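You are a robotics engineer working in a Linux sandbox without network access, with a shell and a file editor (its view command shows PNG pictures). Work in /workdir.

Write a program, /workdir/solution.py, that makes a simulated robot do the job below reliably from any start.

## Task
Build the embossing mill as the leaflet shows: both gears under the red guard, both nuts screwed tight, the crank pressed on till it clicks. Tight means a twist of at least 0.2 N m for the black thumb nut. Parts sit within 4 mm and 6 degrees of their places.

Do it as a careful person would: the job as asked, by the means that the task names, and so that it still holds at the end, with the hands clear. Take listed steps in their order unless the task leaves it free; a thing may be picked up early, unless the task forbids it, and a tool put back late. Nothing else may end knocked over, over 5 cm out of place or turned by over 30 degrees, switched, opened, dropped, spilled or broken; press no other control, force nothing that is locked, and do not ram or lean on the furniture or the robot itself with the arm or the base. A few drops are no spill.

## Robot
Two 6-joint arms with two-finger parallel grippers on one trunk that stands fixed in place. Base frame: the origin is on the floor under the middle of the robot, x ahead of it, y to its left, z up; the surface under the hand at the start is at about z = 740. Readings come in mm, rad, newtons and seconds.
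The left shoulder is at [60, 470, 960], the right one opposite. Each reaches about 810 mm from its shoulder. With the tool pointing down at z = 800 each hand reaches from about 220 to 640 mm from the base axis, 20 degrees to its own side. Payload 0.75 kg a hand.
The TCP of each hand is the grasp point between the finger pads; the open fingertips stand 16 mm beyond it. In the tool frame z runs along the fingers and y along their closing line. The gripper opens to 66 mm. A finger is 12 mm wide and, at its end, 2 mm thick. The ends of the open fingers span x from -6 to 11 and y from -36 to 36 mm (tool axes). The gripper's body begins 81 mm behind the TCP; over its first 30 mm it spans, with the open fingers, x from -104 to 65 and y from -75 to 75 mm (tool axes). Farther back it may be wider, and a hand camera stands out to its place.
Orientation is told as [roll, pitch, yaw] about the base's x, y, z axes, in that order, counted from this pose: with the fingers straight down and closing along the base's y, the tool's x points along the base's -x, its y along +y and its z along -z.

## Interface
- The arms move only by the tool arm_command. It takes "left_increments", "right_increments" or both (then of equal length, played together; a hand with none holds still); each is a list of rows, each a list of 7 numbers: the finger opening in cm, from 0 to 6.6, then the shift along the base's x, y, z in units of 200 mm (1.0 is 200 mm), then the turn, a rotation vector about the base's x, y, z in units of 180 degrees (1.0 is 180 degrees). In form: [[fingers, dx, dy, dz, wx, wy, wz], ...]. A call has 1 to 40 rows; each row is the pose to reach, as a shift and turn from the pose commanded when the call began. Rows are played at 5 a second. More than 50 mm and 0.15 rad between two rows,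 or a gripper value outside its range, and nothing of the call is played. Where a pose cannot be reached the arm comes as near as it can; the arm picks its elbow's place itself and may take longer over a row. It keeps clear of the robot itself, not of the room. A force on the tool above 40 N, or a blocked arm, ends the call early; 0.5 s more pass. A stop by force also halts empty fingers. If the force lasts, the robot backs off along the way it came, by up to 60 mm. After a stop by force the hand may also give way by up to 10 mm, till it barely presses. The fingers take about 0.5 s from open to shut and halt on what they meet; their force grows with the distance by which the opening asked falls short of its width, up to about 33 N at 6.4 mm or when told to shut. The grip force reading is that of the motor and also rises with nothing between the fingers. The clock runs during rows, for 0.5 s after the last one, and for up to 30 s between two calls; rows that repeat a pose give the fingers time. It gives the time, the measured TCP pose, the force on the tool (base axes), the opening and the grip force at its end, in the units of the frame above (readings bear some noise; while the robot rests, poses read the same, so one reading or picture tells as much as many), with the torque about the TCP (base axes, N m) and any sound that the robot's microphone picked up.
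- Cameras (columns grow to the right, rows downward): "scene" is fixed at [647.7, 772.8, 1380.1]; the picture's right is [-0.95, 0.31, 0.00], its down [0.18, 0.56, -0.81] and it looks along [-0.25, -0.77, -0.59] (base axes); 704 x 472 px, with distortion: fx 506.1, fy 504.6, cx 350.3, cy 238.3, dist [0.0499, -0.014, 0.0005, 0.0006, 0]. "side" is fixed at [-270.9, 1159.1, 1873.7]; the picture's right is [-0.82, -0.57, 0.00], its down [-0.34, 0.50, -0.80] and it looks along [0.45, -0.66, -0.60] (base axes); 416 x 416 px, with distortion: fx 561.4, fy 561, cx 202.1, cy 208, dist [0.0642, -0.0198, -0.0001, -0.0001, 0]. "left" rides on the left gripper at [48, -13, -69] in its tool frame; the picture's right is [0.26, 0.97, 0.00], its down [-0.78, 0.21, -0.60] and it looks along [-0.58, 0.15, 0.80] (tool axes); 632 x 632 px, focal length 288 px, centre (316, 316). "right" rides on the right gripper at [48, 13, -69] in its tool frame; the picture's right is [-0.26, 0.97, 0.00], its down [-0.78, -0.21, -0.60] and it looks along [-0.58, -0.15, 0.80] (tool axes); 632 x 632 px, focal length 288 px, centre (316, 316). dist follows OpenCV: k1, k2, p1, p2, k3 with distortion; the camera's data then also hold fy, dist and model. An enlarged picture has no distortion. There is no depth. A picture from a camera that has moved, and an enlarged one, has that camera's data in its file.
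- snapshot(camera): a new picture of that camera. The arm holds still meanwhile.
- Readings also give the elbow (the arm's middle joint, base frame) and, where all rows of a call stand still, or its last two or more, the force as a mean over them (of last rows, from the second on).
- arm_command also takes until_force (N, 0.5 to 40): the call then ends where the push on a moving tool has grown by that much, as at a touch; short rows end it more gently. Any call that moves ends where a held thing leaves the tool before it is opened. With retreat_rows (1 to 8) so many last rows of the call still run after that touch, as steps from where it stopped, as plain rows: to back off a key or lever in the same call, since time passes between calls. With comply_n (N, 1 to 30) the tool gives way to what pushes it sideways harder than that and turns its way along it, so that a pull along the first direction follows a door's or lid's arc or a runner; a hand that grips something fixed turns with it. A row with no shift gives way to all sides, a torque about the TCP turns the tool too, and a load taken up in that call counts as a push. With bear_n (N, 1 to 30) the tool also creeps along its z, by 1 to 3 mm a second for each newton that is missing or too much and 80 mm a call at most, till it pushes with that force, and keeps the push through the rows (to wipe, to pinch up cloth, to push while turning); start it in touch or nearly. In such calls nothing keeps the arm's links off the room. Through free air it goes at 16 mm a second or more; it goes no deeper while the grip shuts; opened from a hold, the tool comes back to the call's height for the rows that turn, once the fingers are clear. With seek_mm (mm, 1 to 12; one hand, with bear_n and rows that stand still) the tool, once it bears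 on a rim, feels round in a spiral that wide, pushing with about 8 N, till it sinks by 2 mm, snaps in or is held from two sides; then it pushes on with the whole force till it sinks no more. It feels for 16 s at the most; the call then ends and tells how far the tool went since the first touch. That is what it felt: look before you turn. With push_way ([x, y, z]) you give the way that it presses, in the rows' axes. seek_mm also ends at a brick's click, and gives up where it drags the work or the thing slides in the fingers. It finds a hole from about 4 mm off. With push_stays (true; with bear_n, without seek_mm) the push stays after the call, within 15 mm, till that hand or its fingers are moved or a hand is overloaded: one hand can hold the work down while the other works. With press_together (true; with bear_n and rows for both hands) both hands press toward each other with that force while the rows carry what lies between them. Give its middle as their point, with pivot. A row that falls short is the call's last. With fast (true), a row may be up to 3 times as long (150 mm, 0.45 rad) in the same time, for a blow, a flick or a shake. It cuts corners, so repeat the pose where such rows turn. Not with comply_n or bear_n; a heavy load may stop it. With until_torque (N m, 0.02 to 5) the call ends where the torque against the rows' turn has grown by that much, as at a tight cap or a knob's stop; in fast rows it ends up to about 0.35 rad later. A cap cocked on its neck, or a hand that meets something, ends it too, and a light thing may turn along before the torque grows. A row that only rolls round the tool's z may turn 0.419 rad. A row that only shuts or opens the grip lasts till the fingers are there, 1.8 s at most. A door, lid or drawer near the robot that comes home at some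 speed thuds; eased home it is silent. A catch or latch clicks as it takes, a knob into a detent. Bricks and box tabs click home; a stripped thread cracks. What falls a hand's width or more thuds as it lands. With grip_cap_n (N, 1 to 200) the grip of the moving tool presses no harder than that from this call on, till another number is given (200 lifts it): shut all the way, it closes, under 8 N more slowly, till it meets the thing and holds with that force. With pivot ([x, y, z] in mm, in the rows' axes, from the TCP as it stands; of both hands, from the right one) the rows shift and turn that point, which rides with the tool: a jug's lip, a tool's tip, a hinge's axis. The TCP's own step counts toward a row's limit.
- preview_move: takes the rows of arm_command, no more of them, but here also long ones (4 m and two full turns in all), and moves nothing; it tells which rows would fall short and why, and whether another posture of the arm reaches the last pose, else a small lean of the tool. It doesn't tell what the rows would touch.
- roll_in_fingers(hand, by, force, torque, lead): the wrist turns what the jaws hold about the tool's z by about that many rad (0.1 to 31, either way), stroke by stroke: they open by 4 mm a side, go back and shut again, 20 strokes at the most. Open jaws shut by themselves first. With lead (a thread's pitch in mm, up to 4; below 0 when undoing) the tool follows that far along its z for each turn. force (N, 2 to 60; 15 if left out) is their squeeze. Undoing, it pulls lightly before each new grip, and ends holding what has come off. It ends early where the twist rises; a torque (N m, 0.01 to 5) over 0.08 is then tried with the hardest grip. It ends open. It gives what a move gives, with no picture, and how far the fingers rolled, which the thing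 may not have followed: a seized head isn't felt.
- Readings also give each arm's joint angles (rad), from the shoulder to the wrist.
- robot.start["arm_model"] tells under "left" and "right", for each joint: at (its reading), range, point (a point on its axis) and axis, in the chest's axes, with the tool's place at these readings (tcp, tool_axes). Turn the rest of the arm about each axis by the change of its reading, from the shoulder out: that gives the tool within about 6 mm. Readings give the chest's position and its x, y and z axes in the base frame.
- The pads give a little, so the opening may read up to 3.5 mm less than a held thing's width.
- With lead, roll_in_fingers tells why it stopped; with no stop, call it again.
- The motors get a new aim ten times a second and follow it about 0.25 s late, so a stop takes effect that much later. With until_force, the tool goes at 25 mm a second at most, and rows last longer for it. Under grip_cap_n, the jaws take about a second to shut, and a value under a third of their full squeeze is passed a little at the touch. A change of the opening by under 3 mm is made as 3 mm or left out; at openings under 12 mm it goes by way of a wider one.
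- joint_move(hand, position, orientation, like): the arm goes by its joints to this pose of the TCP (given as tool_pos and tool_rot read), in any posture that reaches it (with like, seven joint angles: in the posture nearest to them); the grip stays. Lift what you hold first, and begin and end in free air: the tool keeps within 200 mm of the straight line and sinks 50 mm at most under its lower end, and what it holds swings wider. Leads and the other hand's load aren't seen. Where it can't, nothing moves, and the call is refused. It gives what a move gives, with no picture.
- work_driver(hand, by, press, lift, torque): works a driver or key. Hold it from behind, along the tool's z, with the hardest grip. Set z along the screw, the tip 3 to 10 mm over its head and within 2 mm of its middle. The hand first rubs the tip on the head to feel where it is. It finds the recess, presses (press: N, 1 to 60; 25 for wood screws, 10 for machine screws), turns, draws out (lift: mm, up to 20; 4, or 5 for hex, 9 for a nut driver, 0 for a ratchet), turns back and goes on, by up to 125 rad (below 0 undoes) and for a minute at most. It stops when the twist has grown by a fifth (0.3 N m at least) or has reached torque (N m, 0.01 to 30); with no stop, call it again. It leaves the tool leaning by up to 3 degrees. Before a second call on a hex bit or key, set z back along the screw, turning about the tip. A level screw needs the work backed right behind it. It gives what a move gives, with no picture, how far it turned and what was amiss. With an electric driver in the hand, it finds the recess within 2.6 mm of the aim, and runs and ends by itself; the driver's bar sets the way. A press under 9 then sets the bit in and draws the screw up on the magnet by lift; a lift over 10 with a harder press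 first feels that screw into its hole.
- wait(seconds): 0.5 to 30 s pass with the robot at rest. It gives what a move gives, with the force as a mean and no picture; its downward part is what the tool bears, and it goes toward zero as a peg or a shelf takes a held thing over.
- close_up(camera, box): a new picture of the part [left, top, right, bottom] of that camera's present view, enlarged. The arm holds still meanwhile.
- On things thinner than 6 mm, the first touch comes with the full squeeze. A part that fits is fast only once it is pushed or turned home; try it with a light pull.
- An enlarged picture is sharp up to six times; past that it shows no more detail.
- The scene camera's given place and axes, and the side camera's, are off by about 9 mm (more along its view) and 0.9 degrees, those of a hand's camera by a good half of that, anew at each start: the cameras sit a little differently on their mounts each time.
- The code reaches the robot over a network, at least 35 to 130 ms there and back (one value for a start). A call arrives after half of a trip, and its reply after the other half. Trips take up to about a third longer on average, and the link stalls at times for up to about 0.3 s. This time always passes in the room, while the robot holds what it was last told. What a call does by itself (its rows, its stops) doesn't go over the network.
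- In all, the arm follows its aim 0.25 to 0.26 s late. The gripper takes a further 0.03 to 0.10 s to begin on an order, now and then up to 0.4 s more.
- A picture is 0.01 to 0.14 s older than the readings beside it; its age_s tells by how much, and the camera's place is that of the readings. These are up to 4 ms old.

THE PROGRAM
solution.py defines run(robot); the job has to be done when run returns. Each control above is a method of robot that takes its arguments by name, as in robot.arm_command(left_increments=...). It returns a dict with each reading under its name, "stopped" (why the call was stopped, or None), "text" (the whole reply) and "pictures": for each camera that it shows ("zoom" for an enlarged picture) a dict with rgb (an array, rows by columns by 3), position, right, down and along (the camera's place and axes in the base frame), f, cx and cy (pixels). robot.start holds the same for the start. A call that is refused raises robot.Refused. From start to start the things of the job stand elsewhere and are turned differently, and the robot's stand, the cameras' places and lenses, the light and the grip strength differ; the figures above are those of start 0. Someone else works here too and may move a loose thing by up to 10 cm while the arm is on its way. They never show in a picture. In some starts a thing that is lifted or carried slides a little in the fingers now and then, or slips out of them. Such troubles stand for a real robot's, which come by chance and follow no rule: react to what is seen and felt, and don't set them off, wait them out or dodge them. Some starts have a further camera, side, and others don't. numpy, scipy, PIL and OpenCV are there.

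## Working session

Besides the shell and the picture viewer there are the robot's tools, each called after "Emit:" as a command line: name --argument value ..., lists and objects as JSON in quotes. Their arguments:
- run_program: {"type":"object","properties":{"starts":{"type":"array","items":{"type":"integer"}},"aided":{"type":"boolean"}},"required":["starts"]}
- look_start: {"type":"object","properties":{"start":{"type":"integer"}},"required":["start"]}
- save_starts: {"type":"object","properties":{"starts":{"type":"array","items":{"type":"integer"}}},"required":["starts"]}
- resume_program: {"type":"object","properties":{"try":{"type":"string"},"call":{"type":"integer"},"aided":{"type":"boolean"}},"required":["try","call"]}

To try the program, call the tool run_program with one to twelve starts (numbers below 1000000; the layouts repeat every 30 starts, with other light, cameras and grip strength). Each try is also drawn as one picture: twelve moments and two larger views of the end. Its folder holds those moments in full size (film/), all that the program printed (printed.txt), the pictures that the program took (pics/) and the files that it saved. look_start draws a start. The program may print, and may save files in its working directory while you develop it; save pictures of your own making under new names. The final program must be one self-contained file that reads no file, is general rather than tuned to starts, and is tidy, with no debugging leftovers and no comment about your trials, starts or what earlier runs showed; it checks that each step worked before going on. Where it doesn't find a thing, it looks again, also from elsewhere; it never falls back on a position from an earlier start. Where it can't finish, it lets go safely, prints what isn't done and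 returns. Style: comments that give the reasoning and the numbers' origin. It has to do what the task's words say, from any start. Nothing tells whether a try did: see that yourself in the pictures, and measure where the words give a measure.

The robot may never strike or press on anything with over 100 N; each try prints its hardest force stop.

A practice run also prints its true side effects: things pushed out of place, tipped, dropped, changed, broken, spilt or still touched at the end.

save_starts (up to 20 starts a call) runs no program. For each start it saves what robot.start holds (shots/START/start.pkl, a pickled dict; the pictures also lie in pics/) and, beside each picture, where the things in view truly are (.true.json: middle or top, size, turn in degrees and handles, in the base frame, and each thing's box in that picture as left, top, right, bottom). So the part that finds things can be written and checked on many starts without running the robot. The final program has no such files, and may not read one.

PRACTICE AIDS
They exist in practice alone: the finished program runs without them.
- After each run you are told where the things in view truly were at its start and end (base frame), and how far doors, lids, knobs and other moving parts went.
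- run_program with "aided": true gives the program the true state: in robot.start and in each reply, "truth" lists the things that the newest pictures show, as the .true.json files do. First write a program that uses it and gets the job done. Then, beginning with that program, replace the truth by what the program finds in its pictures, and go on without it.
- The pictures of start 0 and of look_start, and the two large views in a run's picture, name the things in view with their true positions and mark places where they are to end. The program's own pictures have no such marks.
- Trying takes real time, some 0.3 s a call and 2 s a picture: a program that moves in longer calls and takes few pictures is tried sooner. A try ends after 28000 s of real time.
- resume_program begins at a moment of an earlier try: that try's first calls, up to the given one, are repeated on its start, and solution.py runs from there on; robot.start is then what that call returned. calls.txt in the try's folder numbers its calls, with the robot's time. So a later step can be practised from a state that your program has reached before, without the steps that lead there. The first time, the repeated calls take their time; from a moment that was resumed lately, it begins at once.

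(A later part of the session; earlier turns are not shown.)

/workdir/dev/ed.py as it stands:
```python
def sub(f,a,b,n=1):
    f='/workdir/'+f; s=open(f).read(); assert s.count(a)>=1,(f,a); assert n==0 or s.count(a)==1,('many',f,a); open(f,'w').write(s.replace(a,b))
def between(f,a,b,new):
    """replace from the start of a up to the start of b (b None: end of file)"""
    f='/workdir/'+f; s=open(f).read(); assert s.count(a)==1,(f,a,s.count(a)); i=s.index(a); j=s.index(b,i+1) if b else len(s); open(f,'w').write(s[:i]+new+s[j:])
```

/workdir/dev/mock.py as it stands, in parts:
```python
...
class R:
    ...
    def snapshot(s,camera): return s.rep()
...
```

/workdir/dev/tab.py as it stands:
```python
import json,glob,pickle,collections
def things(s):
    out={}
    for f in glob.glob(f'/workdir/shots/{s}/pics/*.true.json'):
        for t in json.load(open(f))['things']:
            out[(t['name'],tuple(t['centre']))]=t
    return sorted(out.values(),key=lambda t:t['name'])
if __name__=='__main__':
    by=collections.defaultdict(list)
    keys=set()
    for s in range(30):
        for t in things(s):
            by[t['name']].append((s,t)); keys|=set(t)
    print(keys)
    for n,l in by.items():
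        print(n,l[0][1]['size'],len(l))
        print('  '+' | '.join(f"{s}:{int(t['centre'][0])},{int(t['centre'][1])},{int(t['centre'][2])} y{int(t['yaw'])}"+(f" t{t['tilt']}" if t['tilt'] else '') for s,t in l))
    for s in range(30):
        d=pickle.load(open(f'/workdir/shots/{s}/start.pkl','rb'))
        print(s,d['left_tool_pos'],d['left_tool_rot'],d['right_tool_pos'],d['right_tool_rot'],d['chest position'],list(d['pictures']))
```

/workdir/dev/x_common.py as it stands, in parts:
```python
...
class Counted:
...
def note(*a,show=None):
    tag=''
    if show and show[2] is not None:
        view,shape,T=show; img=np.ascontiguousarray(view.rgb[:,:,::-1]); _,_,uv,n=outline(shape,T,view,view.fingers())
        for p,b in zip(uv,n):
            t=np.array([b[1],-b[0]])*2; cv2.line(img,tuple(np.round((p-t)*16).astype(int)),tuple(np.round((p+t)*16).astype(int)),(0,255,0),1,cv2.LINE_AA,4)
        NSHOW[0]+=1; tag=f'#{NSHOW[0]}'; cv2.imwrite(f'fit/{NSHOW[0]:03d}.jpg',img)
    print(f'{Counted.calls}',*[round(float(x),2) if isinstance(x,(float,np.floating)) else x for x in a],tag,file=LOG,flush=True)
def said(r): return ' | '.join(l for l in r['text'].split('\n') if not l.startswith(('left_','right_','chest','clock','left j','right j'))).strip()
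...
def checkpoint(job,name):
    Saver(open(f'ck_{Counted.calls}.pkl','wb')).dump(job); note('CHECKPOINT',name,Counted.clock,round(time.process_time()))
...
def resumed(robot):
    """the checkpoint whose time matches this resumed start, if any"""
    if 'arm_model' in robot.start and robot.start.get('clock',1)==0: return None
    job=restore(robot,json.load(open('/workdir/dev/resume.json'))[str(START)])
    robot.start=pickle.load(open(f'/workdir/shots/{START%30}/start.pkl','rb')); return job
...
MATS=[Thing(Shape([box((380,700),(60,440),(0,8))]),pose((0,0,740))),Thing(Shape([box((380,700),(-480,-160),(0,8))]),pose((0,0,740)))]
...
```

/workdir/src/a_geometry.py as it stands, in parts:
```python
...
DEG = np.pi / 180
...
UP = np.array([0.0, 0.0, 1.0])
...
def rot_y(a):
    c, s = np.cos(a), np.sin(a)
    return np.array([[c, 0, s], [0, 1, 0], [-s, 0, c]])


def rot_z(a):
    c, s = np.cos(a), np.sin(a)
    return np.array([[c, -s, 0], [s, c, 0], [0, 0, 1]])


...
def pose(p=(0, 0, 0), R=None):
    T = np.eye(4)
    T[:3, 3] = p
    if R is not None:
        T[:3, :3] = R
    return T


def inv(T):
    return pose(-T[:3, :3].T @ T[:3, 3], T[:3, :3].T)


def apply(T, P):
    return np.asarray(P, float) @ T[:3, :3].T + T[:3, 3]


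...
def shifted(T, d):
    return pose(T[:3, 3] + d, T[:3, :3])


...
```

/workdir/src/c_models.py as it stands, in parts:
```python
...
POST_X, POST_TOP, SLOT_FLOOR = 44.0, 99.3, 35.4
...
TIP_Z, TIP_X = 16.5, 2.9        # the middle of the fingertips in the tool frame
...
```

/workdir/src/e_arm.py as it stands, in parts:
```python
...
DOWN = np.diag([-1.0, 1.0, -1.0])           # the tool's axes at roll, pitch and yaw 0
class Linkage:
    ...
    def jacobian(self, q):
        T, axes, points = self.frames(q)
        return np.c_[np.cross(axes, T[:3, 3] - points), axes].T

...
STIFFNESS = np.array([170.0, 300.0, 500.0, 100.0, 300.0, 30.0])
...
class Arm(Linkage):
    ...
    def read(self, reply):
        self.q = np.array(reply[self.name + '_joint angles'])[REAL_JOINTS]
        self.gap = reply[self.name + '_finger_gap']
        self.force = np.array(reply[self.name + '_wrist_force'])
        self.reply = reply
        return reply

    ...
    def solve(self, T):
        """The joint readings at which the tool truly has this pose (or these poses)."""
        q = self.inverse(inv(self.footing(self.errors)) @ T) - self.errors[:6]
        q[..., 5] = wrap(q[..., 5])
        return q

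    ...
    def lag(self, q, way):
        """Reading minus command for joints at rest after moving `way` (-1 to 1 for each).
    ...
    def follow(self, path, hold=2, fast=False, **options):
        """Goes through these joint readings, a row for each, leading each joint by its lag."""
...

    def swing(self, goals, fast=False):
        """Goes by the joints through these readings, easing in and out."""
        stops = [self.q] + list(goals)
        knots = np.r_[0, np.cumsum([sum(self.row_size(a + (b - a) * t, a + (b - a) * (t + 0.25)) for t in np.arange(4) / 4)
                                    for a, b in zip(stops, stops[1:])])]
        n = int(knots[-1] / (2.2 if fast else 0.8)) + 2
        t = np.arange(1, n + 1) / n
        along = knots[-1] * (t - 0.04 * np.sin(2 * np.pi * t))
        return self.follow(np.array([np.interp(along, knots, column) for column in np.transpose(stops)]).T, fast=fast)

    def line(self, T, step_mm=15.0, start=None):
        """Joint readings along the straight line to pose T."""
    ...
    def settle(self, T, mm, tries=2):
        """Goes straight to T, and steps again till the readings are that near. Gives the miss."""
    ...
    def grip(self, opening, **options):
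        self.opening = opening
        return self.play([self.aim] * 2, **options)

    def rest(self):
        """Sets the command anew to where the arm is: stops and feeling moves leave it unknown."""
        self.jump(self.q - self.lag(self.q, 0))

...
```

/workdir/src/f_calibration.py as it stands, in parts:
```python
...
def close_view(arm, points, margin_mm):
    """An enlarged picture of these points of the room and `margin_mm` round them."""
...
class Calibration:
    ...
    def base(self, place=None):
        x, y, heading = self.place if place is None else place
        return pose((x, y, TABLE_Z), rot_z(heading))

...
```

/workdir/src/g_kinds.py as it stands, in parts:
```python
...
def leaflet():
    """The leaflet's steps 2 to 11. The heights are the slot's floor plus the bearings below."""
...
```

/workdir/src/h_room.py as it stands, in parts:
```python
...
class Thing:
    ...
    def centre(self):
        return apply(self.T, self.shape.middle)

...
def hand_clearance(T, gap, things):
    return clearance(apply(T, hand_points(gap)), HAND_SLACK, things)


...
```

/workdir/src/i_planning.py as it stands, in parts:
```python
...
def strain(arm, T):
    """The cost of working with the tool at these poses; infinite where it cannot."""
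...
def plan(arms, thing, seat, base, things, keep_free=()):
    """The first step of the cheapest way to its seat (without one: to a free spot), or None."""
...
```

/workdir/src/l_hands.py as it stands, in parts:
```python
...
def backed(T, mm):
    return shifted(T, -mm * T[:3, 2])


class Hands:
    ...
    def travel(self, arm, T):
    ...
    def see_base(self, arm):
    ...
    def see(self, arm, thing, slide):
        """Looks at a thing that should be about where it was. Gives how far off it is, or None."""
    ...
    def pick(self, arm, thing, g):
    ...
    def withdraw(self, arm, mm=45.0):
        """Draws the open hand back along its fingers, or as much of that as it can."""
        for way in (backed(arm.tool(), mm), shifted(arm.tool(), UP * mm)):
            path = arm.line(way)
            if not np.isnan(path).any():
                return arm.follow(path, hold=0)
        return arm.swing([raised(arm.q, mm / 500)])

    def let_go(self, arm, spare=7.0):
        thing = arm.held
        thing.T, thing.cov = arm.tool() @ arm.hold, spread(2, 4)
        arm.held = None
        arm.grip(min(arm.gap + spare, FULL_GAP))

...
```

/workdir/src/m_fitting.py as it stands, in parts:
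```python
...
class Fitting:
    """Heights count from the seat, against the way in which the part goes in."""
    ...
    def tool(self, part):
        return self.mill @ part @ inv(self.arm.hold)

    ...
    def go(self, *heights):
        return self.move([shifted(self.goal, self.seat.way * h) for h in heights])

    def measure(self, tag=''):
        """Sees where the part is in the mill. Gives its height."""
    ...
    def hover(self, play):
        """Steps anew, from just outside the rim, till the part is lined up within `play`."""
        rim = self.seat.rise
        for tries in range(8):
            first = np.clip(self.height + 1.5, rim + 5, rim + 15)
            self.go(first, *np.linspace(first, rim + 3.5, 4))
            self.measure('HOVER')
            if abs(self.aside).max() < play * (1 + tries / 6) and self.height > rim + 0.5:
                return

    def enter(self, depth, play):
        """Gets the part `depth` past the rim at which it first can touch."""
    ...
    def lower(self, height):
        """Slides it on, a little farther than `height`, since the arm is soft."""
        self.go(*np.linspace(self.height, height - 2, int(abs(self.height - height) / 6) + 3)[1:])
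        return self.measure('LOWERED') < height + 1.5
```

```bash
cd /workdir && cat dev/x_common.py dev/x_asm1.py dev/build.py dev/lib.py
```

```text
import os,pickle,sys,time,json
sys.path.insert(0,'/workdir/dev')
from tab import things as true_things
np.set_printoptions(suppress=True,linewidth=200,precision=1,floatmode='fixed')
START=int(os.getcwd().split('start')[-1].split('_')[0]); LOG=open('log.txt','w'); os.makedirs('fit',exist_ok=True)
SEEN=set()
class Counted:
    calls=0; clock=0
    def __init__(s,robot): s.r=robot; s.start=robot.start; s.Refused=robot.Refused
    def __getattr__(s,k):
        f=getattr(s.r,k)
        def g(**kw):
            Counted.calls+=1; r=f(**kw); Counted.clock=r.get('clock',Counted.clock)
            if k not in('snapshot','close_up'):
                t=said(r)
                if t not in SEEN or r.get('stopped'): note('    SAID',k,t[:400]); SEEN.add(t)
            return r
        return g
NSHOW=[0]
def note(*a,show=None):
    tag=''
    if show and show[2] is not None:
        view,shape,T=show; img=np.ascontiguousarray(view.rgb[:,:,::-1]); _,_,uv,n=outline(shape,T,view,view.fingers())
        for p,b in zip(uv,n):
            t=np.array([b[1],-b[0]])*2; cv2.line(img,tuple(np.round((p-t)*16).astype(int)),tuple(np.round((p+t)*16).astype(int)),(0,255,0),1,cv2.LINE_AA,4)
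        NSHOW[0]+=1; tag=f'#{NSHOW[0]}'; cv2.imwrite(f'fit/{NSHOW[0]:03d}.jpg',img)
    print(f'{Counted.calls}',*[round(float(x),2) if isinstance(x,(float,np.floating)) else x for x in a],tag,file=LOG,flush=True)
def said(r): return ' | '.join(l for l in r['text'].split('\n') if not l.startswith(('left_','right_','chest','clock','left j','right j'))).strip()
NAMES={'mill base':'base','bronze bearing':'bronze','black spacer bearing':'spacer','white top bearing':'white','plain steel roller':'steel','engraved brass roller':'brass','top plate':'plate','feed table':'table','gear guard':'guard','black thumb nut':'nut','crank':'crank'}
def truth_pose(t):
    k=NAMES[t['name']]; S=SHAPES[k]; y=t['yaw']*DEG; R=rot_z(y)
    if k in('steel','brass'): R=rot_z(y+np.pi/2)
    if k=='crank': R=rot_z(y-np.pi/2)@rot_x(np.pi/2)
    return k,pose(np.array(t['centre'])-R@S.middle,R)
class Saver(pickle.Pickler):
    def persistent_id(s,o):
        if isinstance(o,Counted): return 'robot'
        if isinstance(o,Kind): return 'kind '+o.name
        if isinstance(o,Shape):
            for k,v in SHAPES.items():
                if v is o: return 'shape '+k
        if isinstance(o,type) and o.__name__ in globals() and globals()[o.__name__] is o: return 'class '+o.__name__
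def checkpoint(job,name):
    Saver(open(f'ck_{Counted.calls}.pkl','wb')).dump(job); note('CHECKPOINT',name,Counted.clock,round(time.process_time()))
def restore(robot,path):
    class L(pickle.Unpickler):
        def persistent_load(s,p): return robot if p=='robot' else {'kind':KINDS,'shape':SHAPES,'class':globals()}[p.split()[0]][p.split()[1]]
    Counted.calls=int(path.split('ck_')[1][:-4]); return L(open(path,'rb')).load()
def resumed(robot):
    """the checkpoint whose time matches this resumed start, if any"""
    if 'arm_model' in robot.start and robot.start.get('clock',1)==0: return None
    job=restore(robot,json.load(open('/workdir/dev/resume.json'))[str(START)])
    robot.start=pickle.load(open(f'/workdir/shots/{START%30}/start.pkl','rb')); return job
def view_pose(a,p,dist,tilt,roll=0,side=0):
    d=p-a.shoulder; h=np.arctan2(d[1],d[0])+side
    R=rot_z(h)@rot_y(-tilt)@rot_z(roll)@DOWN
    v=R@unit([-.15,0,1]); cam=p-v*dist
    return pose(cam-R@a.mount[:3,3],R)
def look_poses(job,a,p,cands):
    for c in cands:
        T=view_pose(a,p,*c)
        if strain(a,T[None])[0]<3 and hand_clearance(T,66,job.things)>15 and T[2,3]>850: yield T
def setup(job):
    for a in job.arms:
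        note('mount',find_mount(a,View(a,job.robot.start['pictures'][a.name]))); a.jump(a.inverse(job.parking(a)))
    for t in true_things(START%30):
        k,T=truth_pose(t)
        if k=='base':
            c=job.calibration; c.place=np.r_[T[:2,3],t['yaw']*DEG]; c.cov[22:,22:]=np.diag([100,100,.01]); job.base.T=c.base(); job.things.append(job.base)
        else: job.things.append(Thing(SHAPES[k],T,KINDS[k],spread(4,4)))
    for a in job.arms:
        for T in list(look_poses(job,a,job.base.centre(),[(330,.5,0,0),(280,.6,1.2,.4),(280,.6,-1.2,-.4),(330,.8,0,0),(330,.9,.5,0)]))[:3]:
            job.travel(a,T); job.see_base(a)
MATS=[Thing(Shape([box((380,700),(60,440),(0,8))]),pose((0,0,740))),Thing(Shape([box((380,700),(-480,-160),(0,8))]),pose((0,0,740)))]
FLOG=open('follow.txt','w'); _follow=Arm.follow
def follow_logged(s,path,**kw):
    q0=s.q; r=_follow(s,path,**kw); print(json.dumps(dict(c=Counted.calls,t=Counted.clock,arm=s.name,q0=list(q0),goal=list(path[-1]),prev=list(path[-2] if len(path)>1 else q0),n=len(path),way=list(s.way),q=list(s.q),trim=list(s.trim),w=s.held.kind.weight if s.held else 0,res=norm(s.resistance),kw=str(kw),stop=r)),file=FLOG,flush=True); return r
Arm.follow=follow_logged
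def refind(job,t):
    a,T=next(job.viewpoints(t.centre(),190,job.arms)); job.travel(a,T)
    v=close_view(a,t.centre()[None],t.shape.radius+25); sc,T,cov=find(t.kind,v,t.centre(),15,job.in_the_way(v,t))
    note('find',t.kind.name,sc,apply(T,t.shape.middle)-t.centre(),T[2,:3],show=(v,t.shape,inv(v.camera())@T)); t.T,t.cov=T,cov
def drag(job):
    place=Thing(job.base.shape,job.calibration.base(WORKPLACE)); g=Ground([place])
    for t in job.others(job.base):
        if g.room(t.corners()[:,:2]).min()<45:
            refind(job,t); st=plan(job.arms,t,None,job.base.T,job.things,[place]+MATS); job.pick(st.arm,t,st.grip); job.put_down(st.arm,st.goal)
    for k in range(8):
        if misplacement(job.calibration.place)<45: break
        for left,pin,step,count in plan_pulls(job.calibration.place,job.arms,Ground(job.others(job.base))):
            if job.pull(pin,step,count): break
exec(open('/workdir/dev/x_common.py').read())
def screw(job,arm,nut,goal,left):
    def tq(): return np.array(arm.reply[arm.name+'_wrist_torque'])*100
    def at(left,roll):
        T=arm.tool(); R=rot_z(np.arctan2(T[1,1],T[0,1])-np.pi/2)@DOWN
        c=np.r_[nut.T[:2,3],apply(job.base.T@goal,UP*(left-1.5))[2]]; q=arm.solve(pose(c,R)@pose((-TIP_X,0,-TIP_Z)))
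        R=R@rot_z(roll-q[5]*arm.sign); return arm.solve(pose(c,R)@pose((-TIP_X,0,-TIP_Z)))
    def about(c,a):
        T=arm.tool(); n=int(abs(a)/.38)+1; path=arm.solve(np.array([pose(c,rot_z(-a*(k+1)/n))@pose(-c)@T for k in range(n)]))
        path[:,5]=arm.q[5]+np.cumsum(wrap(np.diff(np.r_[arm.q[5],path[:,5]]))); return path
    def height():
        nut.T=job.base.T@shifted(goal,UP*left); nut.cov=spread((.5,.5,2),1); job.see(arm,nut,2); return nut.T[2,3]-740-goal[2,3]
    nut.T=job.base.T@shifted(goal,UP*left); note('hold',arm.hold[:3,3]); arm.held=None; first=True
    for k in range(14):
        t=Counted.clock
        if not first:
            arm.opening=36; arm.follow([arm.q]*3+[at(left,-2.6)],hold=1,fast=True); left=max(height(),0); arm.grip(0,grip_cap_n=12)
        first=False; g=arm.gap; r0=arm.q[5]*arm.sign; o=apply(inv(arm.tool()),nut.T[:3,3])
        stop=arm.follow(about(nut.T[:3,3],2.6-r0),hold=0,fast=True,until_torque=.12); note('  STROKE',k,Counted.clock-t,left,arm.q[5]*arm.sign-r0,g,arm.gap,tq(),arm.force,o,apply(inv(arm.tool()),nut.T[:3,3]),stop or '')
        left=max(left-(arm.q[5]*arm.sign-r0)/6.28,0)
        if stop: arm.rest()
        if stop and left<1.5: break
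    arm.opening=36; arm.follow([arm.q]*3+[at(left,-1)],hold=1,fast=True); left=height(); arm.grip(0,grip_cap_n=200); note('  T0',tq(),left)
    for k in range(14):
        q=arm.aim.copy(); q[5]+=.03*arm.sign; arm.play([q]*2); note('  T',k,arm.q[5]*arm.sign,(arm.q[5]-q[5])*1000,tq())
        if abs(tq()[2])>42: break
    arm.follow([arm.q],hold=0); arm.grip(36); note('  H',height())
def fit(job,arm,seat,goal):
    thing=arm.held; name=thing.kind.name
    f=Fitting(job,arm,seat,goal); f.tip_in() if seat.foot else f.enter(1.5 if name=='nut' else 2.5,dict(nut=.7,guard=.45,table=.45,crank=.6).get(name,1.))
    if name=='nut': screw(job,arm,thing,goal,f.height)
    else:
        if name=='crank':
            for n in(6,10,14,18,23):
                r=f.press(n); job.calibration.loosen(.5,.3); job.see_base(arm); f.measure('PRESSED')
                if 'click' in r['text']: break
        else:
            if f.height>25 and name in('steel','brass'): f.lower(22)
            if f.height>seat.early+1.5: f.lower(seat.early)
        job.let_go(arm)
    job.withdraw(arm,30+seat.rise); thing.fitted=goal; thing.T=job.base.T@goal; seat.thing=thing; job.see_base(arm); job.see(arm,thing,3)
def run(robot):
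    robot=Counted(robot); job=resumed(robot)
    if job:
        for a,b in zip(job.seats,leaflet()): a.outset,a.foot,a.outward=b.outset,b.foot,b.outward
    if not job:
        job=Hands(robot); job.seats=leaflet(); setup(job); checkpoint(job,'setup'); drag(job); checkpoint(job,'dragged')
    for seat in job.seats[-1:]+job.seats[9:10]:
        if seat.thing: continue
        for k in range(5):
            arm=job.busy
            if arm and arm.held:
                fit(job,arm,seat,min((seat.T@pose(R=R) for R in seat.kind.turns),key=lambda G:strain(arm,(job.base.T@G@inv(arm.hold))[None])[0])); break
            ts=[t for t in job.things if t.kind is seat.kind and t.fitted is None]
            t=min(ts,key=lambda t:(lambda s:s.cost if s else 99)(plan(job.arms,t,seat,job.base.T,job.things,MATS)))
            if t.shape.radius<30: refind(job,t)
            st=plan(job.arms,t,seat,job.base.T,job.things,MATS); note('PLAN',seat.kind.name,st.cost,st.arm.name,st.final)
            job.pick(st.arm,t,st.grip)
            if st.final: checkpoint(job,'holding '+seat.kind.name); fit(job,st.arm,seat,st.goal); break
            job.put_down(st.arm,st.goal)
        checkpoint(job,'done '+seat.kind.name)
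_run=run
def run(robot):
    try: _run(robot)
    except Exception:
        import traceback; note(traceback.format_exc()[-900:]); print('EXC')
import glob,os,sys
def source(upto='z'):
    return '\n\n'.join(open(f).read() for f in sorted(glob.glob('/workdir/src/*.py')) if os.path.basename(f)[0]<=upto)
def load(g,upto='z'):
    for f in sorted(glob.glob('/workdir/src/*.py')):
        if os.path.basename(f)[0]<=upto: exec(compile(open(f).read(),f,'exec'),g)
if __name__=='__main__':
    s=source()
    if len(sys.argv)>1: s+='\n\n'+open(sys.argv[1]).read()
    open('/workdir/solution.py','w').write(s); compile(s,'solution.py','exec')
import os
os.environ['OPENBLAS_NUM_THREADS']='1'
import sys,json,pickle,glob,time
sys.path.insert(0,'/workdir/dev')
import build; build.load(globals())
from mont import mont
from tab import things
np.set_printoptions(suppress=True,linewidth=200,precision=2)
def loadpic(f):
    j=json.load(open(f[:-4]+'.json')); p=Picture(cv2.imread(f)[:,:,::-1].copy(),j['f'],j['cx'],j['cy'])
    p.C=pose(j['position'],Rotation.from_matrix(np.c_[j['right'],j['down'],j['along']]).as_matrix()); p.name=f
    return p
def draw(p,items,up=1,img=None):
    img=cv2.resize(np.ascontiguousarray(p.rgb[:,:,::-1]),None,fx=up,fy=up) if img is None else img
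    for it in items:
        shape,T=it[:2]; bl=it[2] if len(it)>2 else (); col=it[3] if len(it)>3 else (0,255,0)
        _,_,uv,n=outline(shape,T,p,bl)
        for a,b in zip((uv+.5)*up-.5,n):
            t=np.array([b[1],-b[0]])*1.5*up
            cv2.line(img,tuple(np.round((a-t)*16).astype(int)),tuple(np.round((a+t)*16).astype(int)),col,1,cv2.LINE_AA,4)
    return img
```

View /workdir/start0/pics/000_scene.png

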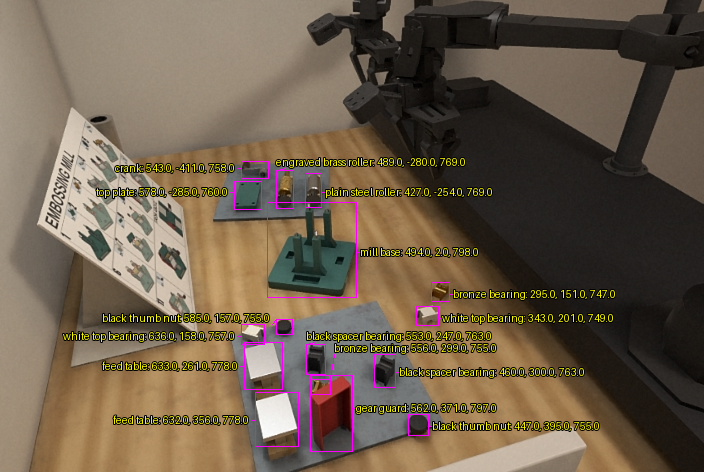

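```bash
cd /workdir && ls runs | tail -30 && grep -n -E "FEEL|PRESSED|HOVER|DOWN|FELT|SAID" runs/025_start1/log.txt | head -40 | cut -c1-330; ls runs/025_start1; cat shots/1/pics/000_scene.true.json | head -c 1500
```

```text
009_start8
010_start0
010_start17
010_start25
010_start8
011_start28
011_start8
012_start20
012_start38
012_start50
012_start8
013_start1
013_start15
013_start21
014_start1
014_start15
014_start21
015_start1
016_start1
017_start1
018_start1
019_start1
019_start2
019_start3
020_start1
021_start1
022_start1
023_start1
024_start1
025_start1
2:332     SAID arm_command  
17:345   HOVER [ 0.0 -3.3 -1.8] over entry 5.87 left 17.87 [ 0.2 -0.7 -0.2] [ 2.2  4.2 -1.5] 
20:347   HOVER [ 0.0 -4.0 -4.3] over entry 7.34 left 19.34 [ 0.1 -0.4  0.4] [ 2.2  3.0 -1.9] 
23:349   HOVER [ 0.0 -2.9 -5.1] over entry 8.31 left 20.31 [ 0.1 -0.5  0.3] [-5.0 -5.0 -3.4] 
26:351   HOVER [ 0.0 -3.1 -3.7] over entry 7.87 left 19.87 [ 0.2 -0.5  0.3] [-3.3 -2.6 -4.9] 
29:353   HOVER [ 0.0 -3.6 -4.2] over entry 7.95 left 19.95 [ 0.0 -0.7  0.3] [-4.7 -6.6 -3.5] 
32:355   HOVER [ 0.0 -3.4 -3.5] over entry 7.3 left 19.3 [-0.0 -0.6 -0.0] [-0.5 -2.5 -2.8] 
35:357   HOVER [ 0.0 -4.8 -4.2] over entry 6.45 left 18.45 [-0.2 -0.5  0.1] [-1.8 -2.1 -3.4] 
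38:359   HOVER [ 0.0 -3.6 -4.6] over entry 7.8 left 19.8 [ 0.3 -0.7  0.0] [ 1.0 -0.2 -2.5] 
41:361   DOWN [ 0.0 -3.7 -4.8] over entry -1.43 left 10.57 [-0.1 -0.3  0.4] [ 2.5  3.6 -2.0] 
44:363   HOVER [ 0.0 -4.3 -3.5] over entry 6.04 left 18.04 [-0.0 -0.9  0.1] [ 0.5 -0.8 -0.7] 
47:365   HOVER [ 0.0 -4.0 -4.6] over entry 6.05 left 18.05 [-0.0 -0.7  0.2] [-1.8 -2.1 -2.7] 
50:367   HOVER [ 0.0 -4.2 -4.5] over entry 6.5 left 18.5 [-0.1 -0.7  0.2] [-4.2 -5.8 -5.1] 
53:369   HOVER [ 0.0 -2.9 -5.7] over entry 6.78 left 18.78 [-0.0 -0.6  0.1] [-2.0 -1.3 -4.3] 
56:371   HOVER [ 0.0 -4.3 -5.0] over entry 6.77 left 18.77 [ 0.1 -0.5 -0.1] [-0.7 -0.6 -4.8] 
59:373   HOVER [ 0.0 -3.4 -3.5] over entry 7.02 left 19.02 [ 0.1 -0.5  0.1] [-0.8 -1.2 -2.7] 
62:375   HOVER [ 0.0 -3.1 -3.9] over entry 7.93 left 19.93 [-0.1 -0.6  0.1] [-1.4 -1.7 -2.8] 
65:377   HOVER [ 0.0 -1.6 -4.2] over entry 6.19 left 18.19 [ 0.2 -0.7 -0.1] [-0.4 -2.5 -2.7] 
68:379   DOWN [ 0.0 -2.9 -3.0] over entry -0.96 left 11.04 [ 0.0 -0.2  0.4] [-0.1  0.5 -1.7] 
69:380     SAID arm_command the right tool went since the first touch: [0.7, 10.1, 0.3] | stopped in row 2 (right hand): it sank and bears again, or is held from two sides; the commanded pose is now the measured one 
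70:380   FEEL 4 2 took 3.9 [ 3.1 11.9  2.9] [-0.2 -0.1 -0.2] [3.6 5.2 0.1] 19.0 the right tool went since the first touch: [0.7, 10.1, 0.3] | stopped in row 2 (right hand): it sank and bears again, or is held from two sides; the commanded pose is now the measured one 
73:382   FELT [ 0.0 -0.9  0.9] over entry -11.38 left 0.62 [-0.6  0.3  0.7] [-4.7 -7.3 -4.3] 
74:383   FEEL 6 None took 3.8 [0.6 0.8 0.4] [-1.1  0.3  0.2] [ -5.1 -13.8   4.0] 19.0  
79:386   PRESSED [ 0.0 -0.8  2.4] over entry -11.14 left 0.86 [-1.6 -0.3  1.2] [ 2.3  0.8 -0.3] 
80:387     SAID arm_command stops so far: 1, the hardest at 40 N | stopped in row 11 (right hand): the force on the tool passed its limit at 40 N (the readings are from after the stop); the commanded pose is now the measured one 
81:387   FEEL 10 None took 3.0 [ 1.0 -0.4 -0.4] [-1.8  0.5  0.1] [4.8 4.9 2.5] 19.0 stops so far: 1, the hardest at 40 N | stopped in row 11 (right hand): the force on the tool passed its limit at 40 N (the readings are from after the stop); the commanded pose is now the measured one 
82:388     SAID joint_move stops so far: 1, the hardest at 40 N 
87:390   PRESSED [ 0.0 -0.4  0.9] over entry -10.39 left 1.61 [-1.8 -1.5  0.7] [-1.1 -1.5 -3.8] 
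88:391     SAID arm_command stops so far: 2, the hardest at 40 N | stopped in row 4 (right hand): the force on the tool passed its limit at 40 N (the readings are from after the stop); the commanded pose is now the measured one 
89:391   FEEL 14 None took 1.7 [ 0.6 -0.4  0.8] [-1.8  0.8 -0.2] [3.6 5.0 0.5] 19.0 stops so far: 2, the hardest at 40 N | stopped in row 4 (right hand): the force on the tool passed its limit at 40 N (the readings are from after the stop); the commanded pose is now the measured one 
90:392     SAID joint_move stops so far: 2, the hardest at 40 N 
95:394   PRESSED [ 0.0 -0.1  1.5] over entry -9.56 left 2.44 [-2.6 -2.7  0.2] [-2.8 -4.8 -4.3] 
96:395     SAID arm_command stops so far: 3, the hardest at 40 N | stopped in row 4 (right hand): the force on the tool passed its limit at 40 N (the readings are from after the stop); the commanded pose is now the measured one 
97:395   FEEL 18 None took 1.7 [ 0.5 -0.2 -0.7] [-1.9  0.7 -0.0] [5.7 7.7 2.0] 19.0 stops so far: 3, the hardest at 40 N | stopped in row 4 (right hand): the force on the tool passed its limit at 40 N (the readings are from after the stop); the commanded pose is now the measured one 
98:396     SAID joint_move stops so far: 3, the hardest at 40 N 
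103:398   PRESSED [0.0 0.1 0.7] over entry -8.27 left 3.73 [-3.5 -2.4  0.0] [-0.7 -1.3 -3.4] 
104:399     SAID arm_command stops so far: 4, the hardest at 40 N | stopped in row 4 (right hand): the force on the tool passed its limit at 40 N (the readings are from after the stop); the commanded pose is now the measured one 
105:399   FEEL 23 None took 1.7 [ 2.0 -0.3 -0.1] [-1.9  0.6  0.0] [7.3 9.3 4.5] 19.0 stops so far: 4, the hardest at 40 N | stopped in row 4 (right hand): the force on the tool passed its limit at 40 N (the readings are from after the stop); the commanded pose is now the measured one 
106:400     SAID joint_move stops so far: 4, the hardest at 40 N 
111:402   PRESSED [0.0 0.4 0.2] over entry -6.68 left 5.32 [-4.5 -3.9 -0.3] [-3.4 -4.9 -2.9] 
calls.txt
ck_340.pkl
ck_406.pkl
ck_418.pkl
ck_478.pkl
film
film.png
fit
follow.txt
log.txt
pics
printed.txt
solution.py
{"time_s": 0.0, "things": [{"name": "mill base", "centre": [568.0, -47.0, 798.0], "size": [148.0, 144.0, 116.0], "yaw": -86.0, "tilt": 0, "foot_top_z": [740.0, 856.0], "box": [229, 173, 311, 262]}, {"name": "bronze bearing", "centre": [434.0, 168.0, 755.0], "size": [21.0, 30.0, 14.0], "yaw": -135.0, "tilt": 0, "foot_top_z": [748.0, 762.0], "box": [350, 279, 367, 296]}, {"name": "bronze bearing", "centre": [548.0, 150.0, 755.0], "size": [21.0, 30.0, 14.0], "yaw": 116.0, "tilt": 0, "foot_top_z": [748.0, 762.0], "box": [290, 286, 309, 305]}, {"name": "black spacer bearing", "centre": [302.0, 96.0, 755.0], "size": [21.0, 30.0, 31.0], "yaw": -96.0, "tilt": 0, "foot_top_z": [740.0, 771.0], "box": [398, 234, 416, 252]}, {"name": "black spacer bearing", "centre": [499.0, 265.0, 763.0], "size": [21.0, 30.0, 31.0], "yaw": 175.0, "tilt": 0, "foot_top_z": [748.0, 779.0], "box": [333, 326, 348, 350]}, {"name":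 "white top bearing", "centre": [433.0, 247.0, 757.0], "size": [21.0, 30.0, 18.0], "yaw": 86.0, "tilt": 0, "foot_top_z": [748.0, 766.0], "box": [362, 313, 381, 330]}, {"name": "white top bearing", "centre": [546.0, 248.0, 757.0], "size": [21.0, 30.0, 18.0], "yaw": -37.0, "tilt": 0, "foot_top_z": [748.0, 766.0], "box": [305, 328, 322, 350]}, {"name": "plain steel roller", "centre": [456.0, -300.0, 769.0], "size": [30.0, 30.0, 122.0], "yaw": -179.0, "tilt": 90, "foot_top_z": [752.0, 786.0], "box": [283, 113, 305, 153]}, {"name": "engraved brass roller", "centre": [523.0, -308.0, 769.0]
```

```bash
cd /workdir && python3 - <<'E'
import json,numpy as np
np.set_printoptions(suppress=True,linewidth=200,precision=0)
for l in list(open('runs/025_start1/follow.txt'))[:14]:
    d=json.loads(l); print(d['c'],d['arm'],d['n'],(np.array(d['q'])-d['goal'])*1000,np.array(d['way']),np.round(d['goal'],2).tolist(),d['kw'],d['stop'])
E
sed -n 1,16p runs/025_start1/log.txt | cut -c1-220; sed -n 330,345p runs/025_start1/calls.txt | cut -c1-200
```

```text
332 right 7 [  5. -10.  41.  -0. -30.  -6.] [-1.  1. -1.  1.  1. -1.] [0.03, 0.75, 1.17, 0.23, 1.24, -1.64] {'fast': True} None
334 right 4 [  1. -13.  42.  -1. -29.  -8.] [ 1.  1. -1.  1. -1. -1.] [0.06, 0.86, 1.16, 0.23, 1.15, -1.65] {} None
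336 right 1 [ -1.  -9.  30.  -0. -27. -11.] [ 1.  1.  1.  1. -1.  1.] [0.07, 0.86, 1.21, 0.24, 1.07, -1.65] {} None
337 right 1 [ -1.  -9.  30.  -2. -22. -11.] [ 0.  1. -1.  0.  1.  1.] [0.07, 0.86, 1.21, 0.24, 1.07, -1.65] {} None
339 right 3 [  0. -15.  31.  -3. -28.  -5.] [ 0. -1. -1. -1.  1.  1.] [0.07, 0.78, 1.23, 0.23, 1.13, -1.64] {} None
341 right 13 [  6. -11.  16. -11.  -8.   9.] [ 1. -1.  1. -1. -1.  1.] [0.94, 0.46, 1.73, 0.17, 0.79, -0.65] {'fast': False} None
344 right 5 [  7.  -5.  15. -12.  -8.  13.] [ 1.  1. -1. -1.  1.  1.] [0.97, 0.51, 1.64, 0.15, 0.83, -0.61] {} None
346 right 5 [  5.  -3.  21.  -6. -11.   1.] [ 1.  1. -1. -1.  1.  1.] [0.97, 0.51, 1.65, 0.15, 0.82, -0.62] {} None
348 right 5 [  3.  -1.  22.  -7. -12.   0.] [ 1.  1. -1. -1.  1.  1.] [0.97, 0.51, 1.65, 0.15, 0.82, -0.62] {} None
350 right 5 [  3.  -5.  22.  -7. -13.  -0.] [ 1.  1. -1. -1.  1.  1.] [0.97, 0.51, 1.64, 0.15, 0.82, -0.62] {} None
352 right 5 [ 6. -2. 19. -9. -6.  5.] [ 1.  1. -1. -1.  1.  1.] [0.97, 0.51, 1.64, 0.15, 0.82, -0.62] {} None
354 right 5 [ 5. -4. 19. -7. -6.  8.] [ 1.  1. -1. -1.  1.  1.] [0.97, 0.51, 1.64, 0.15, 0.82, -0.62] {} None
356 right 5 [ 7. -1. 17. -6. -7.  8.] [ 1.  1. -1. -1.  1.  1.] [0.97, 0.51, 1.65, 0.15, 0.82, -0.62] {} None
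358 right 5 [  7.  -1.  20. -13. -10.  13.] [ 1.  1. -1. -1.  1.  1.] [0.97, 0.51, 1.65, 0.15, 0.82, -0.62] {} None
331 PLAN crank 0.42 right True 
332     SAID arm_command  
332 travel [ 5.3 -2.0  6.2] [  5.2 -10.1  40.7  -0.2 -30.2  -6.4]  
333 see crank 0.55 [ 1.0  2.4 -0.8] [-0.2  0.8  0.8] [ 588.2 -385.0  757.2] #1
335 see crank 0.52 [-0.1  0.1  0.0] [ 0.1 -1.5 -0.7] [ 588.0 -384.9  757.2] #2
336 settle [3.1 1.3 3.1] [ 0.2  0.4 -0.2] [ -0.9  -9.4  30.4  -0.1 -27.1 -10.5]  
337 settle [4.1 1.6 3.2] [ 0.2  0.2 -0.4] [ -0.9  -9.4  30.4  -2.1 -22.1 -10.5]  
338 gap 19.0 20.0 
340 held 0.6 [ 2.7 -0.1  0.1] [-0.2  0.5 -0.7] 19.0 #3
340 CHECKPOINT holding crank 489.5 3 
341 travel [ 2.8  2.0 -0.6] [  6.3 -10.8  16.1 -11.3  -8.1   9.3]  
342 held 0.58 [ 0.1 -0.1 -0.5] [-0.3 -0.1  0.3] 19.0 #4
343 base 0.8 70 #5
343    surprise 2.53 [319.9  23.7 -94.3] 
345 held 0.62 [ 0.2  0.1 -0.2] [-0.1  0.3  0.2] 19.0 #6
345 local 0.8 [ 0.1 -0.0  0.1] #7
330 484.8 s close_up
331 477.9 s close_up
332 481.1 s arm_command
333 481.2 s close_up
334 483.4 s arm_command
335 483.5 s close_up
336 485.1 s arm_command
337 486.5 s arm_command
338 487.7 s arm_command
339 489.5 s arm_command
340 489.7 s close_up
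341 493.8 s arm_command
342 493.9 s close_up
343 494.2 s close_up
344 496.4 s arm_command
345 496.6 s close_up
```

```bash
cd /workdir && python3 - <<'E'
import sys; sys.path.insert(0,'dev')
from ed import *
sub('src/e_arm.py','''    def swing(self, goals, fast=False):''','''    def retrim(self, q):
        """After a move through free air to `q`. A third of the miss is bias, the rest is chance."""
        self.trim = (self.trim + (self.q - q) / 3).clip(-0.04, 0.04)

    def swing(self, goals, fast=False):''')
sub('src/m_fitting.py','''            self.go(first, *np.linspace(first, rim + 3.5, 4))
            self.measure('HOVER')
''','''            self.go(first, *np.linspace(first, rim + 3.5, 4))
            aimed = self.arm.solve(self.tool(shifted(self.goal, self.seat.way * (rim + 3.5))))
            if self.measure('HOVER') > rim + 0.5:
                self.arm.retrim(aimed)
''')
E
cat > dev/x_crank.py <<'E'
exec(open('/workdir/dev/x_common.py').read())
def tr(job,arm,tag):
    r=job.robot.snapshot(camera='scene'); T=r.get('truth') or []
    T=T['things'] if isinstance(T,dict) else T
    note('   TRUTH',tag,[(t['name'].split()[-2:][0],t['centre'],t['yaw'],t['tilt']) for t in T if any(k in t['name'] for k in('crank','brass','base'))])
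def push_force(arm):
    tau=(arm.aim+arm.lag(arm.q,0)-arm.q)*STIFFNESS; J=arm.jacobian(arm.q)[:3]/1000
    return np.linalg.lstsq(J.T/np.array([1,6,4,.5,1.5,.3])[:,None],tau/np.array([1,6,4,.5,1.5,.3]),rcond=None)[0]
def run(robot):
    robot=Counted(robot); job=resumed(robot)
    for a,b in zip(job.seats,leaflet()): a.outset,a.foot,a.outward=b.outset,b.foot,b.outward
    for a in job.arms: a.rest()
    seat=job.seats[-1]; t=[t for t in job.things if t.kind is seat.kind][0]
    st=plan(job.arms,t,seat,job.base.T,job.things,MATS); arm=st.arm; tr(job,arm,'start')
    job.pick(arm,t,st.grip); f=Fitting(job,arm,seat,st.goal); f.enter(2.5,.6); f.lower(0); tr(job,arm,'lowered')
    job.let_go(arm); job.withdraw(arm,60); t.fitted=seat.T; t.T=job.base.T@seat.T; job.see_base(arm); tr(job,arm,'let go'); job.see(arm,t,4)
    checkpoint(job,'crank loose')
    L,R=job.arms; B=job.base.T; plate=[x for x in job.things if x.kind.name=='plate'][0]
    G=B@pose((-8,0,POST_TOP+1),rot_y(-20*DEG)@DOWN@rot_z(np.pi))@pose((-TIP_X,0,-TIP_Z))
    note('left',strain(L,G[None]),hand_clearance(G,62,job.things),G[:3,0],G[:3,2])
    L.opening=64; job.travel(L,backed(G,60)); job.see_base(L); B=job.base.T
    G=B@pose((-8,0,POST_TOP+1),rot_y(-20*DEG)@DOWN@rot_z(np.pi))@pose((-TIP_X,0,-TIP_Z))
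    L.settle(G,2.5); L.grip(0); note('left gap',L.gap); job.busy=None
    def P(d): return job.base.T@pose((84.6+d,0,SLOT_FLOOR+45),rot_y(45*DEG)@DOWN)@pose((-7.8,0,-TIP_Z))
    note('right',strain(R,P(0)[None]),hand_clearance(P(10),0,job.things),P(0)[:3,0],P(0)[:3,2])
    job.travel(R,shifted(P(25),UP*20)); job.see_base(R); job.see(R,t,4); R.grip(0,grip_cap_n=8); R.settle(P(8),1.5,3); checkpoint(job,'before push')
    way=-job.base.T[:3,0]
    for k,F in enumerate((0,5,10,15,20,25,30,35,40)):
        if F==15: L.resistance=way*12; L.follow([L.q],hold=1)
        R.resistance=-way*F; stop=R.follow([R.solve(P(-4))],hold=2); R.resistance=np.zeros(3)
        note('PUSH',F,apply(inv(job.base.T)@R.tool(),(7.8,0,TIP_Z)),'est',push_force(R),'read',R.force,'L',L.read(R.reply) and L.force,said(R.reply)); tr(job,R,F); close_view(R,t.centre()[None],50)
        if stop or 'click' in R.reply['text']: break
    R.rest(); R.follow(R.line(P(20))); L.resistance=np.zeros(3); L.rest(); L.grip(64); job.withdraw(L,60); job.see_base(L); R.grip(66); job.see_base(R); job.see(R,t,4); tr(job,R,'end')
_run=run
def run(robot):
    try: _run(robot)
    except Exception:
        import traceback; note(traceback.format_exc()[-900:]); print('EXC')
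E
python3 dev/build.py dev/x_crank.py && python3 - <<'E'
import sys; sys.path.insert(0,'/workdir/dev')
from lib import *
B=pose((320,24,740),rot_z(-94*DEG))
G=B@pose((-8,0,POST_TOP+1),rot_y(-20*DEG)@DOWN@rot_z(np.pi)); print(inv(B)[:3,:3]@G[:3,:3])
G=pose((84.6,0,80),rot_y(45*DEG)@DOWN); print(G[:3,:3])
E
```

```text
[[ 0.94  0.    0.34]
 [ 0.   -1.    0.  ]
 [ 0.34  0.   -0.94]]
[[-0.71  0.   -0.71]
 [ 0.    1.    0.  ]
 [ 0.71  0.   -0.71]]
```

Emit:
resume_program --try "015_start1" --call 331 --aided true

```text
start 1: the program ran to its end; ended at 561 s after 86 calls; force stops 0; side effects: none; picture: runs/026_start1/film.png
truly, at the start (base frame, mm): mill base middle [568.0, -47.0, 798.0], turned -86.0 degrees; bronze bearing middle [434.0, 168.0, 755.0], turned -135.0 degrees; bronze bearing middle [548.0, 150.0, 755.0], turned 116.0 degrees; black spacer bearing middle [302.0, 96.0, 755.0], turned -96.0 degrees; black spacer bearing middle [499.0, 265.0, 763.0], turned 175.0 degrees; white top bearing middle [433.0, 247.0, 757.0], turned 86.0 degrees; white top bearing middle [546.0, 248.0, 757.0], turned -37.0 degrees; plain steel roller middle [456.0, -300.0, 769.0], turned -179.0 degrees; engraved brass roller middle [523.0, -308.0, 769.0], turned -179.0 degrees; top plate middle [610.0, -287.0, 760.0], turned -89.0 degrees; feed table middle [642.0, 354.0, 778.0], turned 139.0 degrees; feed table middle [530.0, 335.0, 778.0], turned 159.0 degrees; gear guard middle [601.0, 112.0, 797.0], turned 16.0 degrees; black thumb nut middle [310.0, 157.0, 747.0], turned 180.0 degrees; black thumb nut middle [601.0, 288.0, 755.0], turned 169.0 degrees; crank middle [612.0, -418.0, 758.0], turned 1.0 degrees
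truly, at the end (base frame, mm): mill base middle [322.0, 33.0, 798.0], turned -94.0 degrees; bronze bearing middle [318.0, -21.0, 783.0], turned -94.0 degrees; black spacer bearing middle [317.0, -21.0, 805.0], turned -95.0 degrees; white top bearing middle [317.0, -21.0, 830.0], turned 85.0 degrees; white top bearing middle [324.0, 67.0, 830.0], turned -94.0 degrees; plain steel roller middle [321.0, 27.0, 790.0], turned -4.0 degrees; engraved brass roller middle [320.0, 21.0, 821.0], turned 175.0 degrees; top plate middle [320.0, 22.0, 844.0], turned -94.0 degrees; feed table middle [642.0, 354.0, 778.0], turned 139.0 degrees; feed table middle [530.0, 335.0, 778.0], turned 159.0 degrees; gear guard middle [601.0, 112.0, 797.0], turned 16.0 degrees; black thumb nut middle [275.0, 349.0, 747.0], turned -159.0 degrees; black thumb nut middle [601.0, 288.0, 755.0], turned 169.0 degrees; crank middle [313.0, -64.0, 797.0], turned 175.0 degrees; mill bearing board middle [545.0, 226.0, 751.0], turned -89.0 degrees; mill roller board middle [550.0, -338.0, 756.0], turned -89.0 degrees
```

```bash
cd /workdir && grep -v -E " held | local |surprise| base " runs/026_start1/log.txt | cut -c1-300; ls runs/026_start1/pics | tail -22 | tr '\n' ' '
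```

```text
332     SAID joint_move  
334    TRUTH start [('mill', [322.0, 32.0, 798.0], -94.0, 0), ('brass', [320.0, 20.0, 821.0], 176.0, 90), ('crank', [611.0, -418.0, 758.0], 1.0, 90)] 
335 travel [ 2.5 -3.5  3.6] [  7.2  -1.1  14.7  -0.2 -11.2   2.6]  
336 see crank 0.57 [0.9 2.1 0.2] [0.1 1.7 1.0] [ 588.2 -385.3  758.2] #1
338 see crank 0.49 [-0.3 -0.4  0.7] [ 0.5 -0.5 -0.1] [ 587.8 -385.7  758.9] #2
339 settle [2.1 0.5 2.4] [ 0.1 -0.4 -0.2] [-0.4  1.7  5.7 -0.5 -0.5 -3.1]  
340 settle [ 0.3  0.3 -2.4] [0.0 0.0 0.1] [-0.4 -6.3  3.7 -0.5  1.5  1.9]  
341 gap 19.0 20.0 
344 travel [ 1.4 -0.7 -2.4] [ 2.8 -6.6  2.4  1.4  1.0  0.4]  
348   HOVER [ 0.0 -0.1 -1.8] over entry 4.96 left 16.96 [ 0.5 -1.3 -1.1] [-1.7 -2.4 -3.2] 
350   HOVER [ 0.0 -0.9 -1.3] over entry 4.37 left 16.37 [ 0.7 -0.1 -0.2] [-1.3  0.1 -1.8] 
352   HOVER [ 0.0  1.1 -1.2] over entry 5.17 left 17.17 [ 0.1 -0.1 -0.2] [ 0.2 -1.9 -1.8] 
354   HOVER [ 0.0  0.5 -1.0] over entry 4.13 left 16.13 [ 0.2 -0.3 -0.3] [ 0.6  0.9 -4.0] 
356   HOVER [ 0.0 -0.1 -0.3] over entry 4.22 left 16.22 [-0.1 -0.2  0.0] [-1.4 -1.6 -2.6] 
358   DOWN [ 0.0 -0.3 -0.9] over entry -4.22 left 7.78 [-0.1 -0.1  0.2] [-4.3 -6.8 -5.4] 
360   LOWERED [ 0.0 -0.6 -0.7] over entry -13.79 left -1.79 [-0.4  0.1  0.4] [-0.9  0.7 -4.2] 
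361    TRUTH lowered [('mill', [322.0, 32.0, 798.0], -94.0, 0), ('brass', [320.0, 20.0, 821.0], 176.0, 90), ('crank', [338.0, -69.0, 821.0], -3.0, 90)] 
365    TRUTH let go [('mill', [322.0, 32.0, 798.0], -94.0, 0), ('brass', [320.0, 20.0, 821.0], 176.0, 90), ('crank', [310.0, -69.0, 794.0], 138.0, 96)] 
366 see crank 0.6 [ 0.1 -2.1  1.2] [ 7.0  6.7 -0.4] [315.3 -39.2 821.6] #21
366 CHECKPOINT crank loose 516.0 5 
366 left [0.2] 6.0 [-0.1 -0.9  0.3] [-0.0 -0.3 -0.9] 
369 travel [-0.8 -1.4  0.3] [-4.8  0.8 -0.4  4.3  5.2 -5.5]  
371 settle [-0.1 -0.1 -0.8] [ 0.1 -0.0  0.1] [-1.0 -1.6  0.1  2.1  1.4 -2.9]  
372 left gap 49.6 
372 right [1.0] 10.0 [0.1 0.7 0.7] [ 0.1  0.7 -0.7] 
374 travel [ 0.4  1.8 -3.0] [ -0.4 -13.7   7.2  -9.1  -4.8   7.5]  
376 see crank 0.42 [-0.0 -0.6  0.5] [3.8 7.2 0.0] [315.3 -37.7 820.9] #24
378 settle [ 1.5  0.3 -1.0] [ 0.2 -0.0 -0.1] [  2.8  -5.9   3.0 -10.1  -2.8  11.0]  
379 settle [ 0.4 -0.5 -1.2] [0.1 0.1 0.0] [ 2.8 -3.9 -0.0 -5.1 -3.8  7.0]  
379 CHECKPOINT before push 536.7 6 
380 PUSH 0 [81.3  0.8 80.5] est [-4.1 -5.3  3.9] read [-2.4 -1.7 -2.0] L [-1.4 -0.4  0.1]  
381    TRUTH 0 [('mill', [322.0, 32.0, 798.0], -94.0, 0), ('brass', [320.0, 20.0, 821.0], 176.0, 90), ('crank', [314.0, -66.0, 796.0], 171.0, 90)] 
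383 PUSH 5 [81.0  0.4 79.1] est [1.2 6.6 4.7] read [ 0.0 -6.6 -1.7] L [ 0.0 -0.6 -1.0]  
384    TRUTH 5 [('mill', [322.0, 32.0, 798.0], -94.0, 0), ('brass', [320.0, 21.0, 821.0], 176.0, 90), ('crank', [314.0, -65.0, 796.0], 175.0, 90)] 
386 PUSH 10 [80.7  0.9 82.0] est [-5.3  1.3  5.0] read [-0.2 -9.3 -0.3] L [-1.5  0.6  0.4]  
387    TRUTH 10 [('mill', [322.0, 32.0, 798.0], -94.0, 0), ('brass', [320.0, 21.0, 821.0], 176.0, 90), ('crank', [314.0, -65.0, 796.0], 177.0, 90)] 
390 PUSH 15 [80.9 -1.6 77.2] est [-6.1  1.7 10.7] read [ -3.7 -14.2  -3.0] L [ 6.8 -0.1  0.4]  
391    TRUTH 15 [('mill', [322.0, 32.0, 798.0], -94.0, 0), ('brass', [320.0, 21.0, 821.0], 176.0, 90), ('crank', [314.0, -65.0, 796.0], 174.0, 90)] 
393     SAID arm_command heard: snap 
393 PUSH 20 [79.3  0.2 82.2] est [-8.6  2.5 10.6] read [  4.1 -10.6  -0.5] L [ 6.2 -3.0 -0.6] heard: snap 
394    TRUTH 20 [('mill', [322.0, 32.0, 798.0], -94.0, 0), ('brass', [320.0, 21.0, 821.0], 176.0, 90), ('crank', [314.0, -64.0, 797.0], 178.0, 90)] 
396 PUSH 25 [79.8 -1.0 80.2] est [-10.7   2.1  18.7] read [  6.0 -15.0  -3.4] L [7.1 0.4 0.9]  
397    TRUTH 25 [('mill', [322.0, 32.0, 798.0], -94.0, 0), ('brass', [320.0, 21.0, 821.0], 176.0, 90), ('crank', [314.0, -64.0, 797.0], 177.0, 90)] 
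399 PUSH 30 [79.2 -1.5 79.6] est [-15.2  -1.7  22.9] read [  3.6 -22.1  -2.3] L [ 6.4  1.1 -0.7]  
400    TRUTH 30 [('mill', [322.0, 33.0, 798.0], -94.0, 0), ('brass', [320.0, 21.0, 821.0], 176.0, 90), ('crank', [313.0, -64.0, 797.0], 176.0, 90)] 
402 PUSH 35 [78.5 -3.1 79.8] est [-6.6 14.6 17.2] read [  0.9 -27.8   0.3] L [5.4 2.0 0.8]  
403    TRUTH 35 [('mill', [322.0, 33.0, 798.0], -94.0, 0), ('brass', [320.0, 21.0, 821.0], 176.0, 90), ('crank', [313.0, -64.0, 797.0], 177.0, 90)] 
405 PUSH 40 [78.7 -2.3 79.7] est [-9.4 14.8 22.2] read [ -1.0 -31.9  -2.0] L [6.0 1.7 0.2]  
406    TRUTH 40 [('mill', [322.0, 33.0, 798.0], -94.0, 0), ('brass', [320.0, 21.0, 821.0], 176.0, 90), ('crank', [313.0, -64.0, 797.0], 177.0, 90)] 
416 see crank 0.59 [0.0 5.3 0.8] [ 1.3  1.8 -0.1] [315.4 -31.8 821.2] #27
417    TRUTH end [('mill', [322.0, 33.0, 798.0], -94.0, 0), ('brass', [320.0, 21.0, 821.0], 175.0, 90), ('crank', [313.0, -64.0, 797.0], 175.0, 90)] 
444_zoom.json 444_zoom.png 446_scene.json 446_scene.png 447_zoom.json 447_zoom.png 449_scene.json 449_scene.png 450_zoom.json 450_zoom.png 452_scene.json 452_scene.png 453_zoom.json 453_zoom.png 459_zoom.json 459_zoom.png 461_zoom.json 461_zoom.png 462_zoom.json 462_zoom.png 463_scene.json 463_scene.png 
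```

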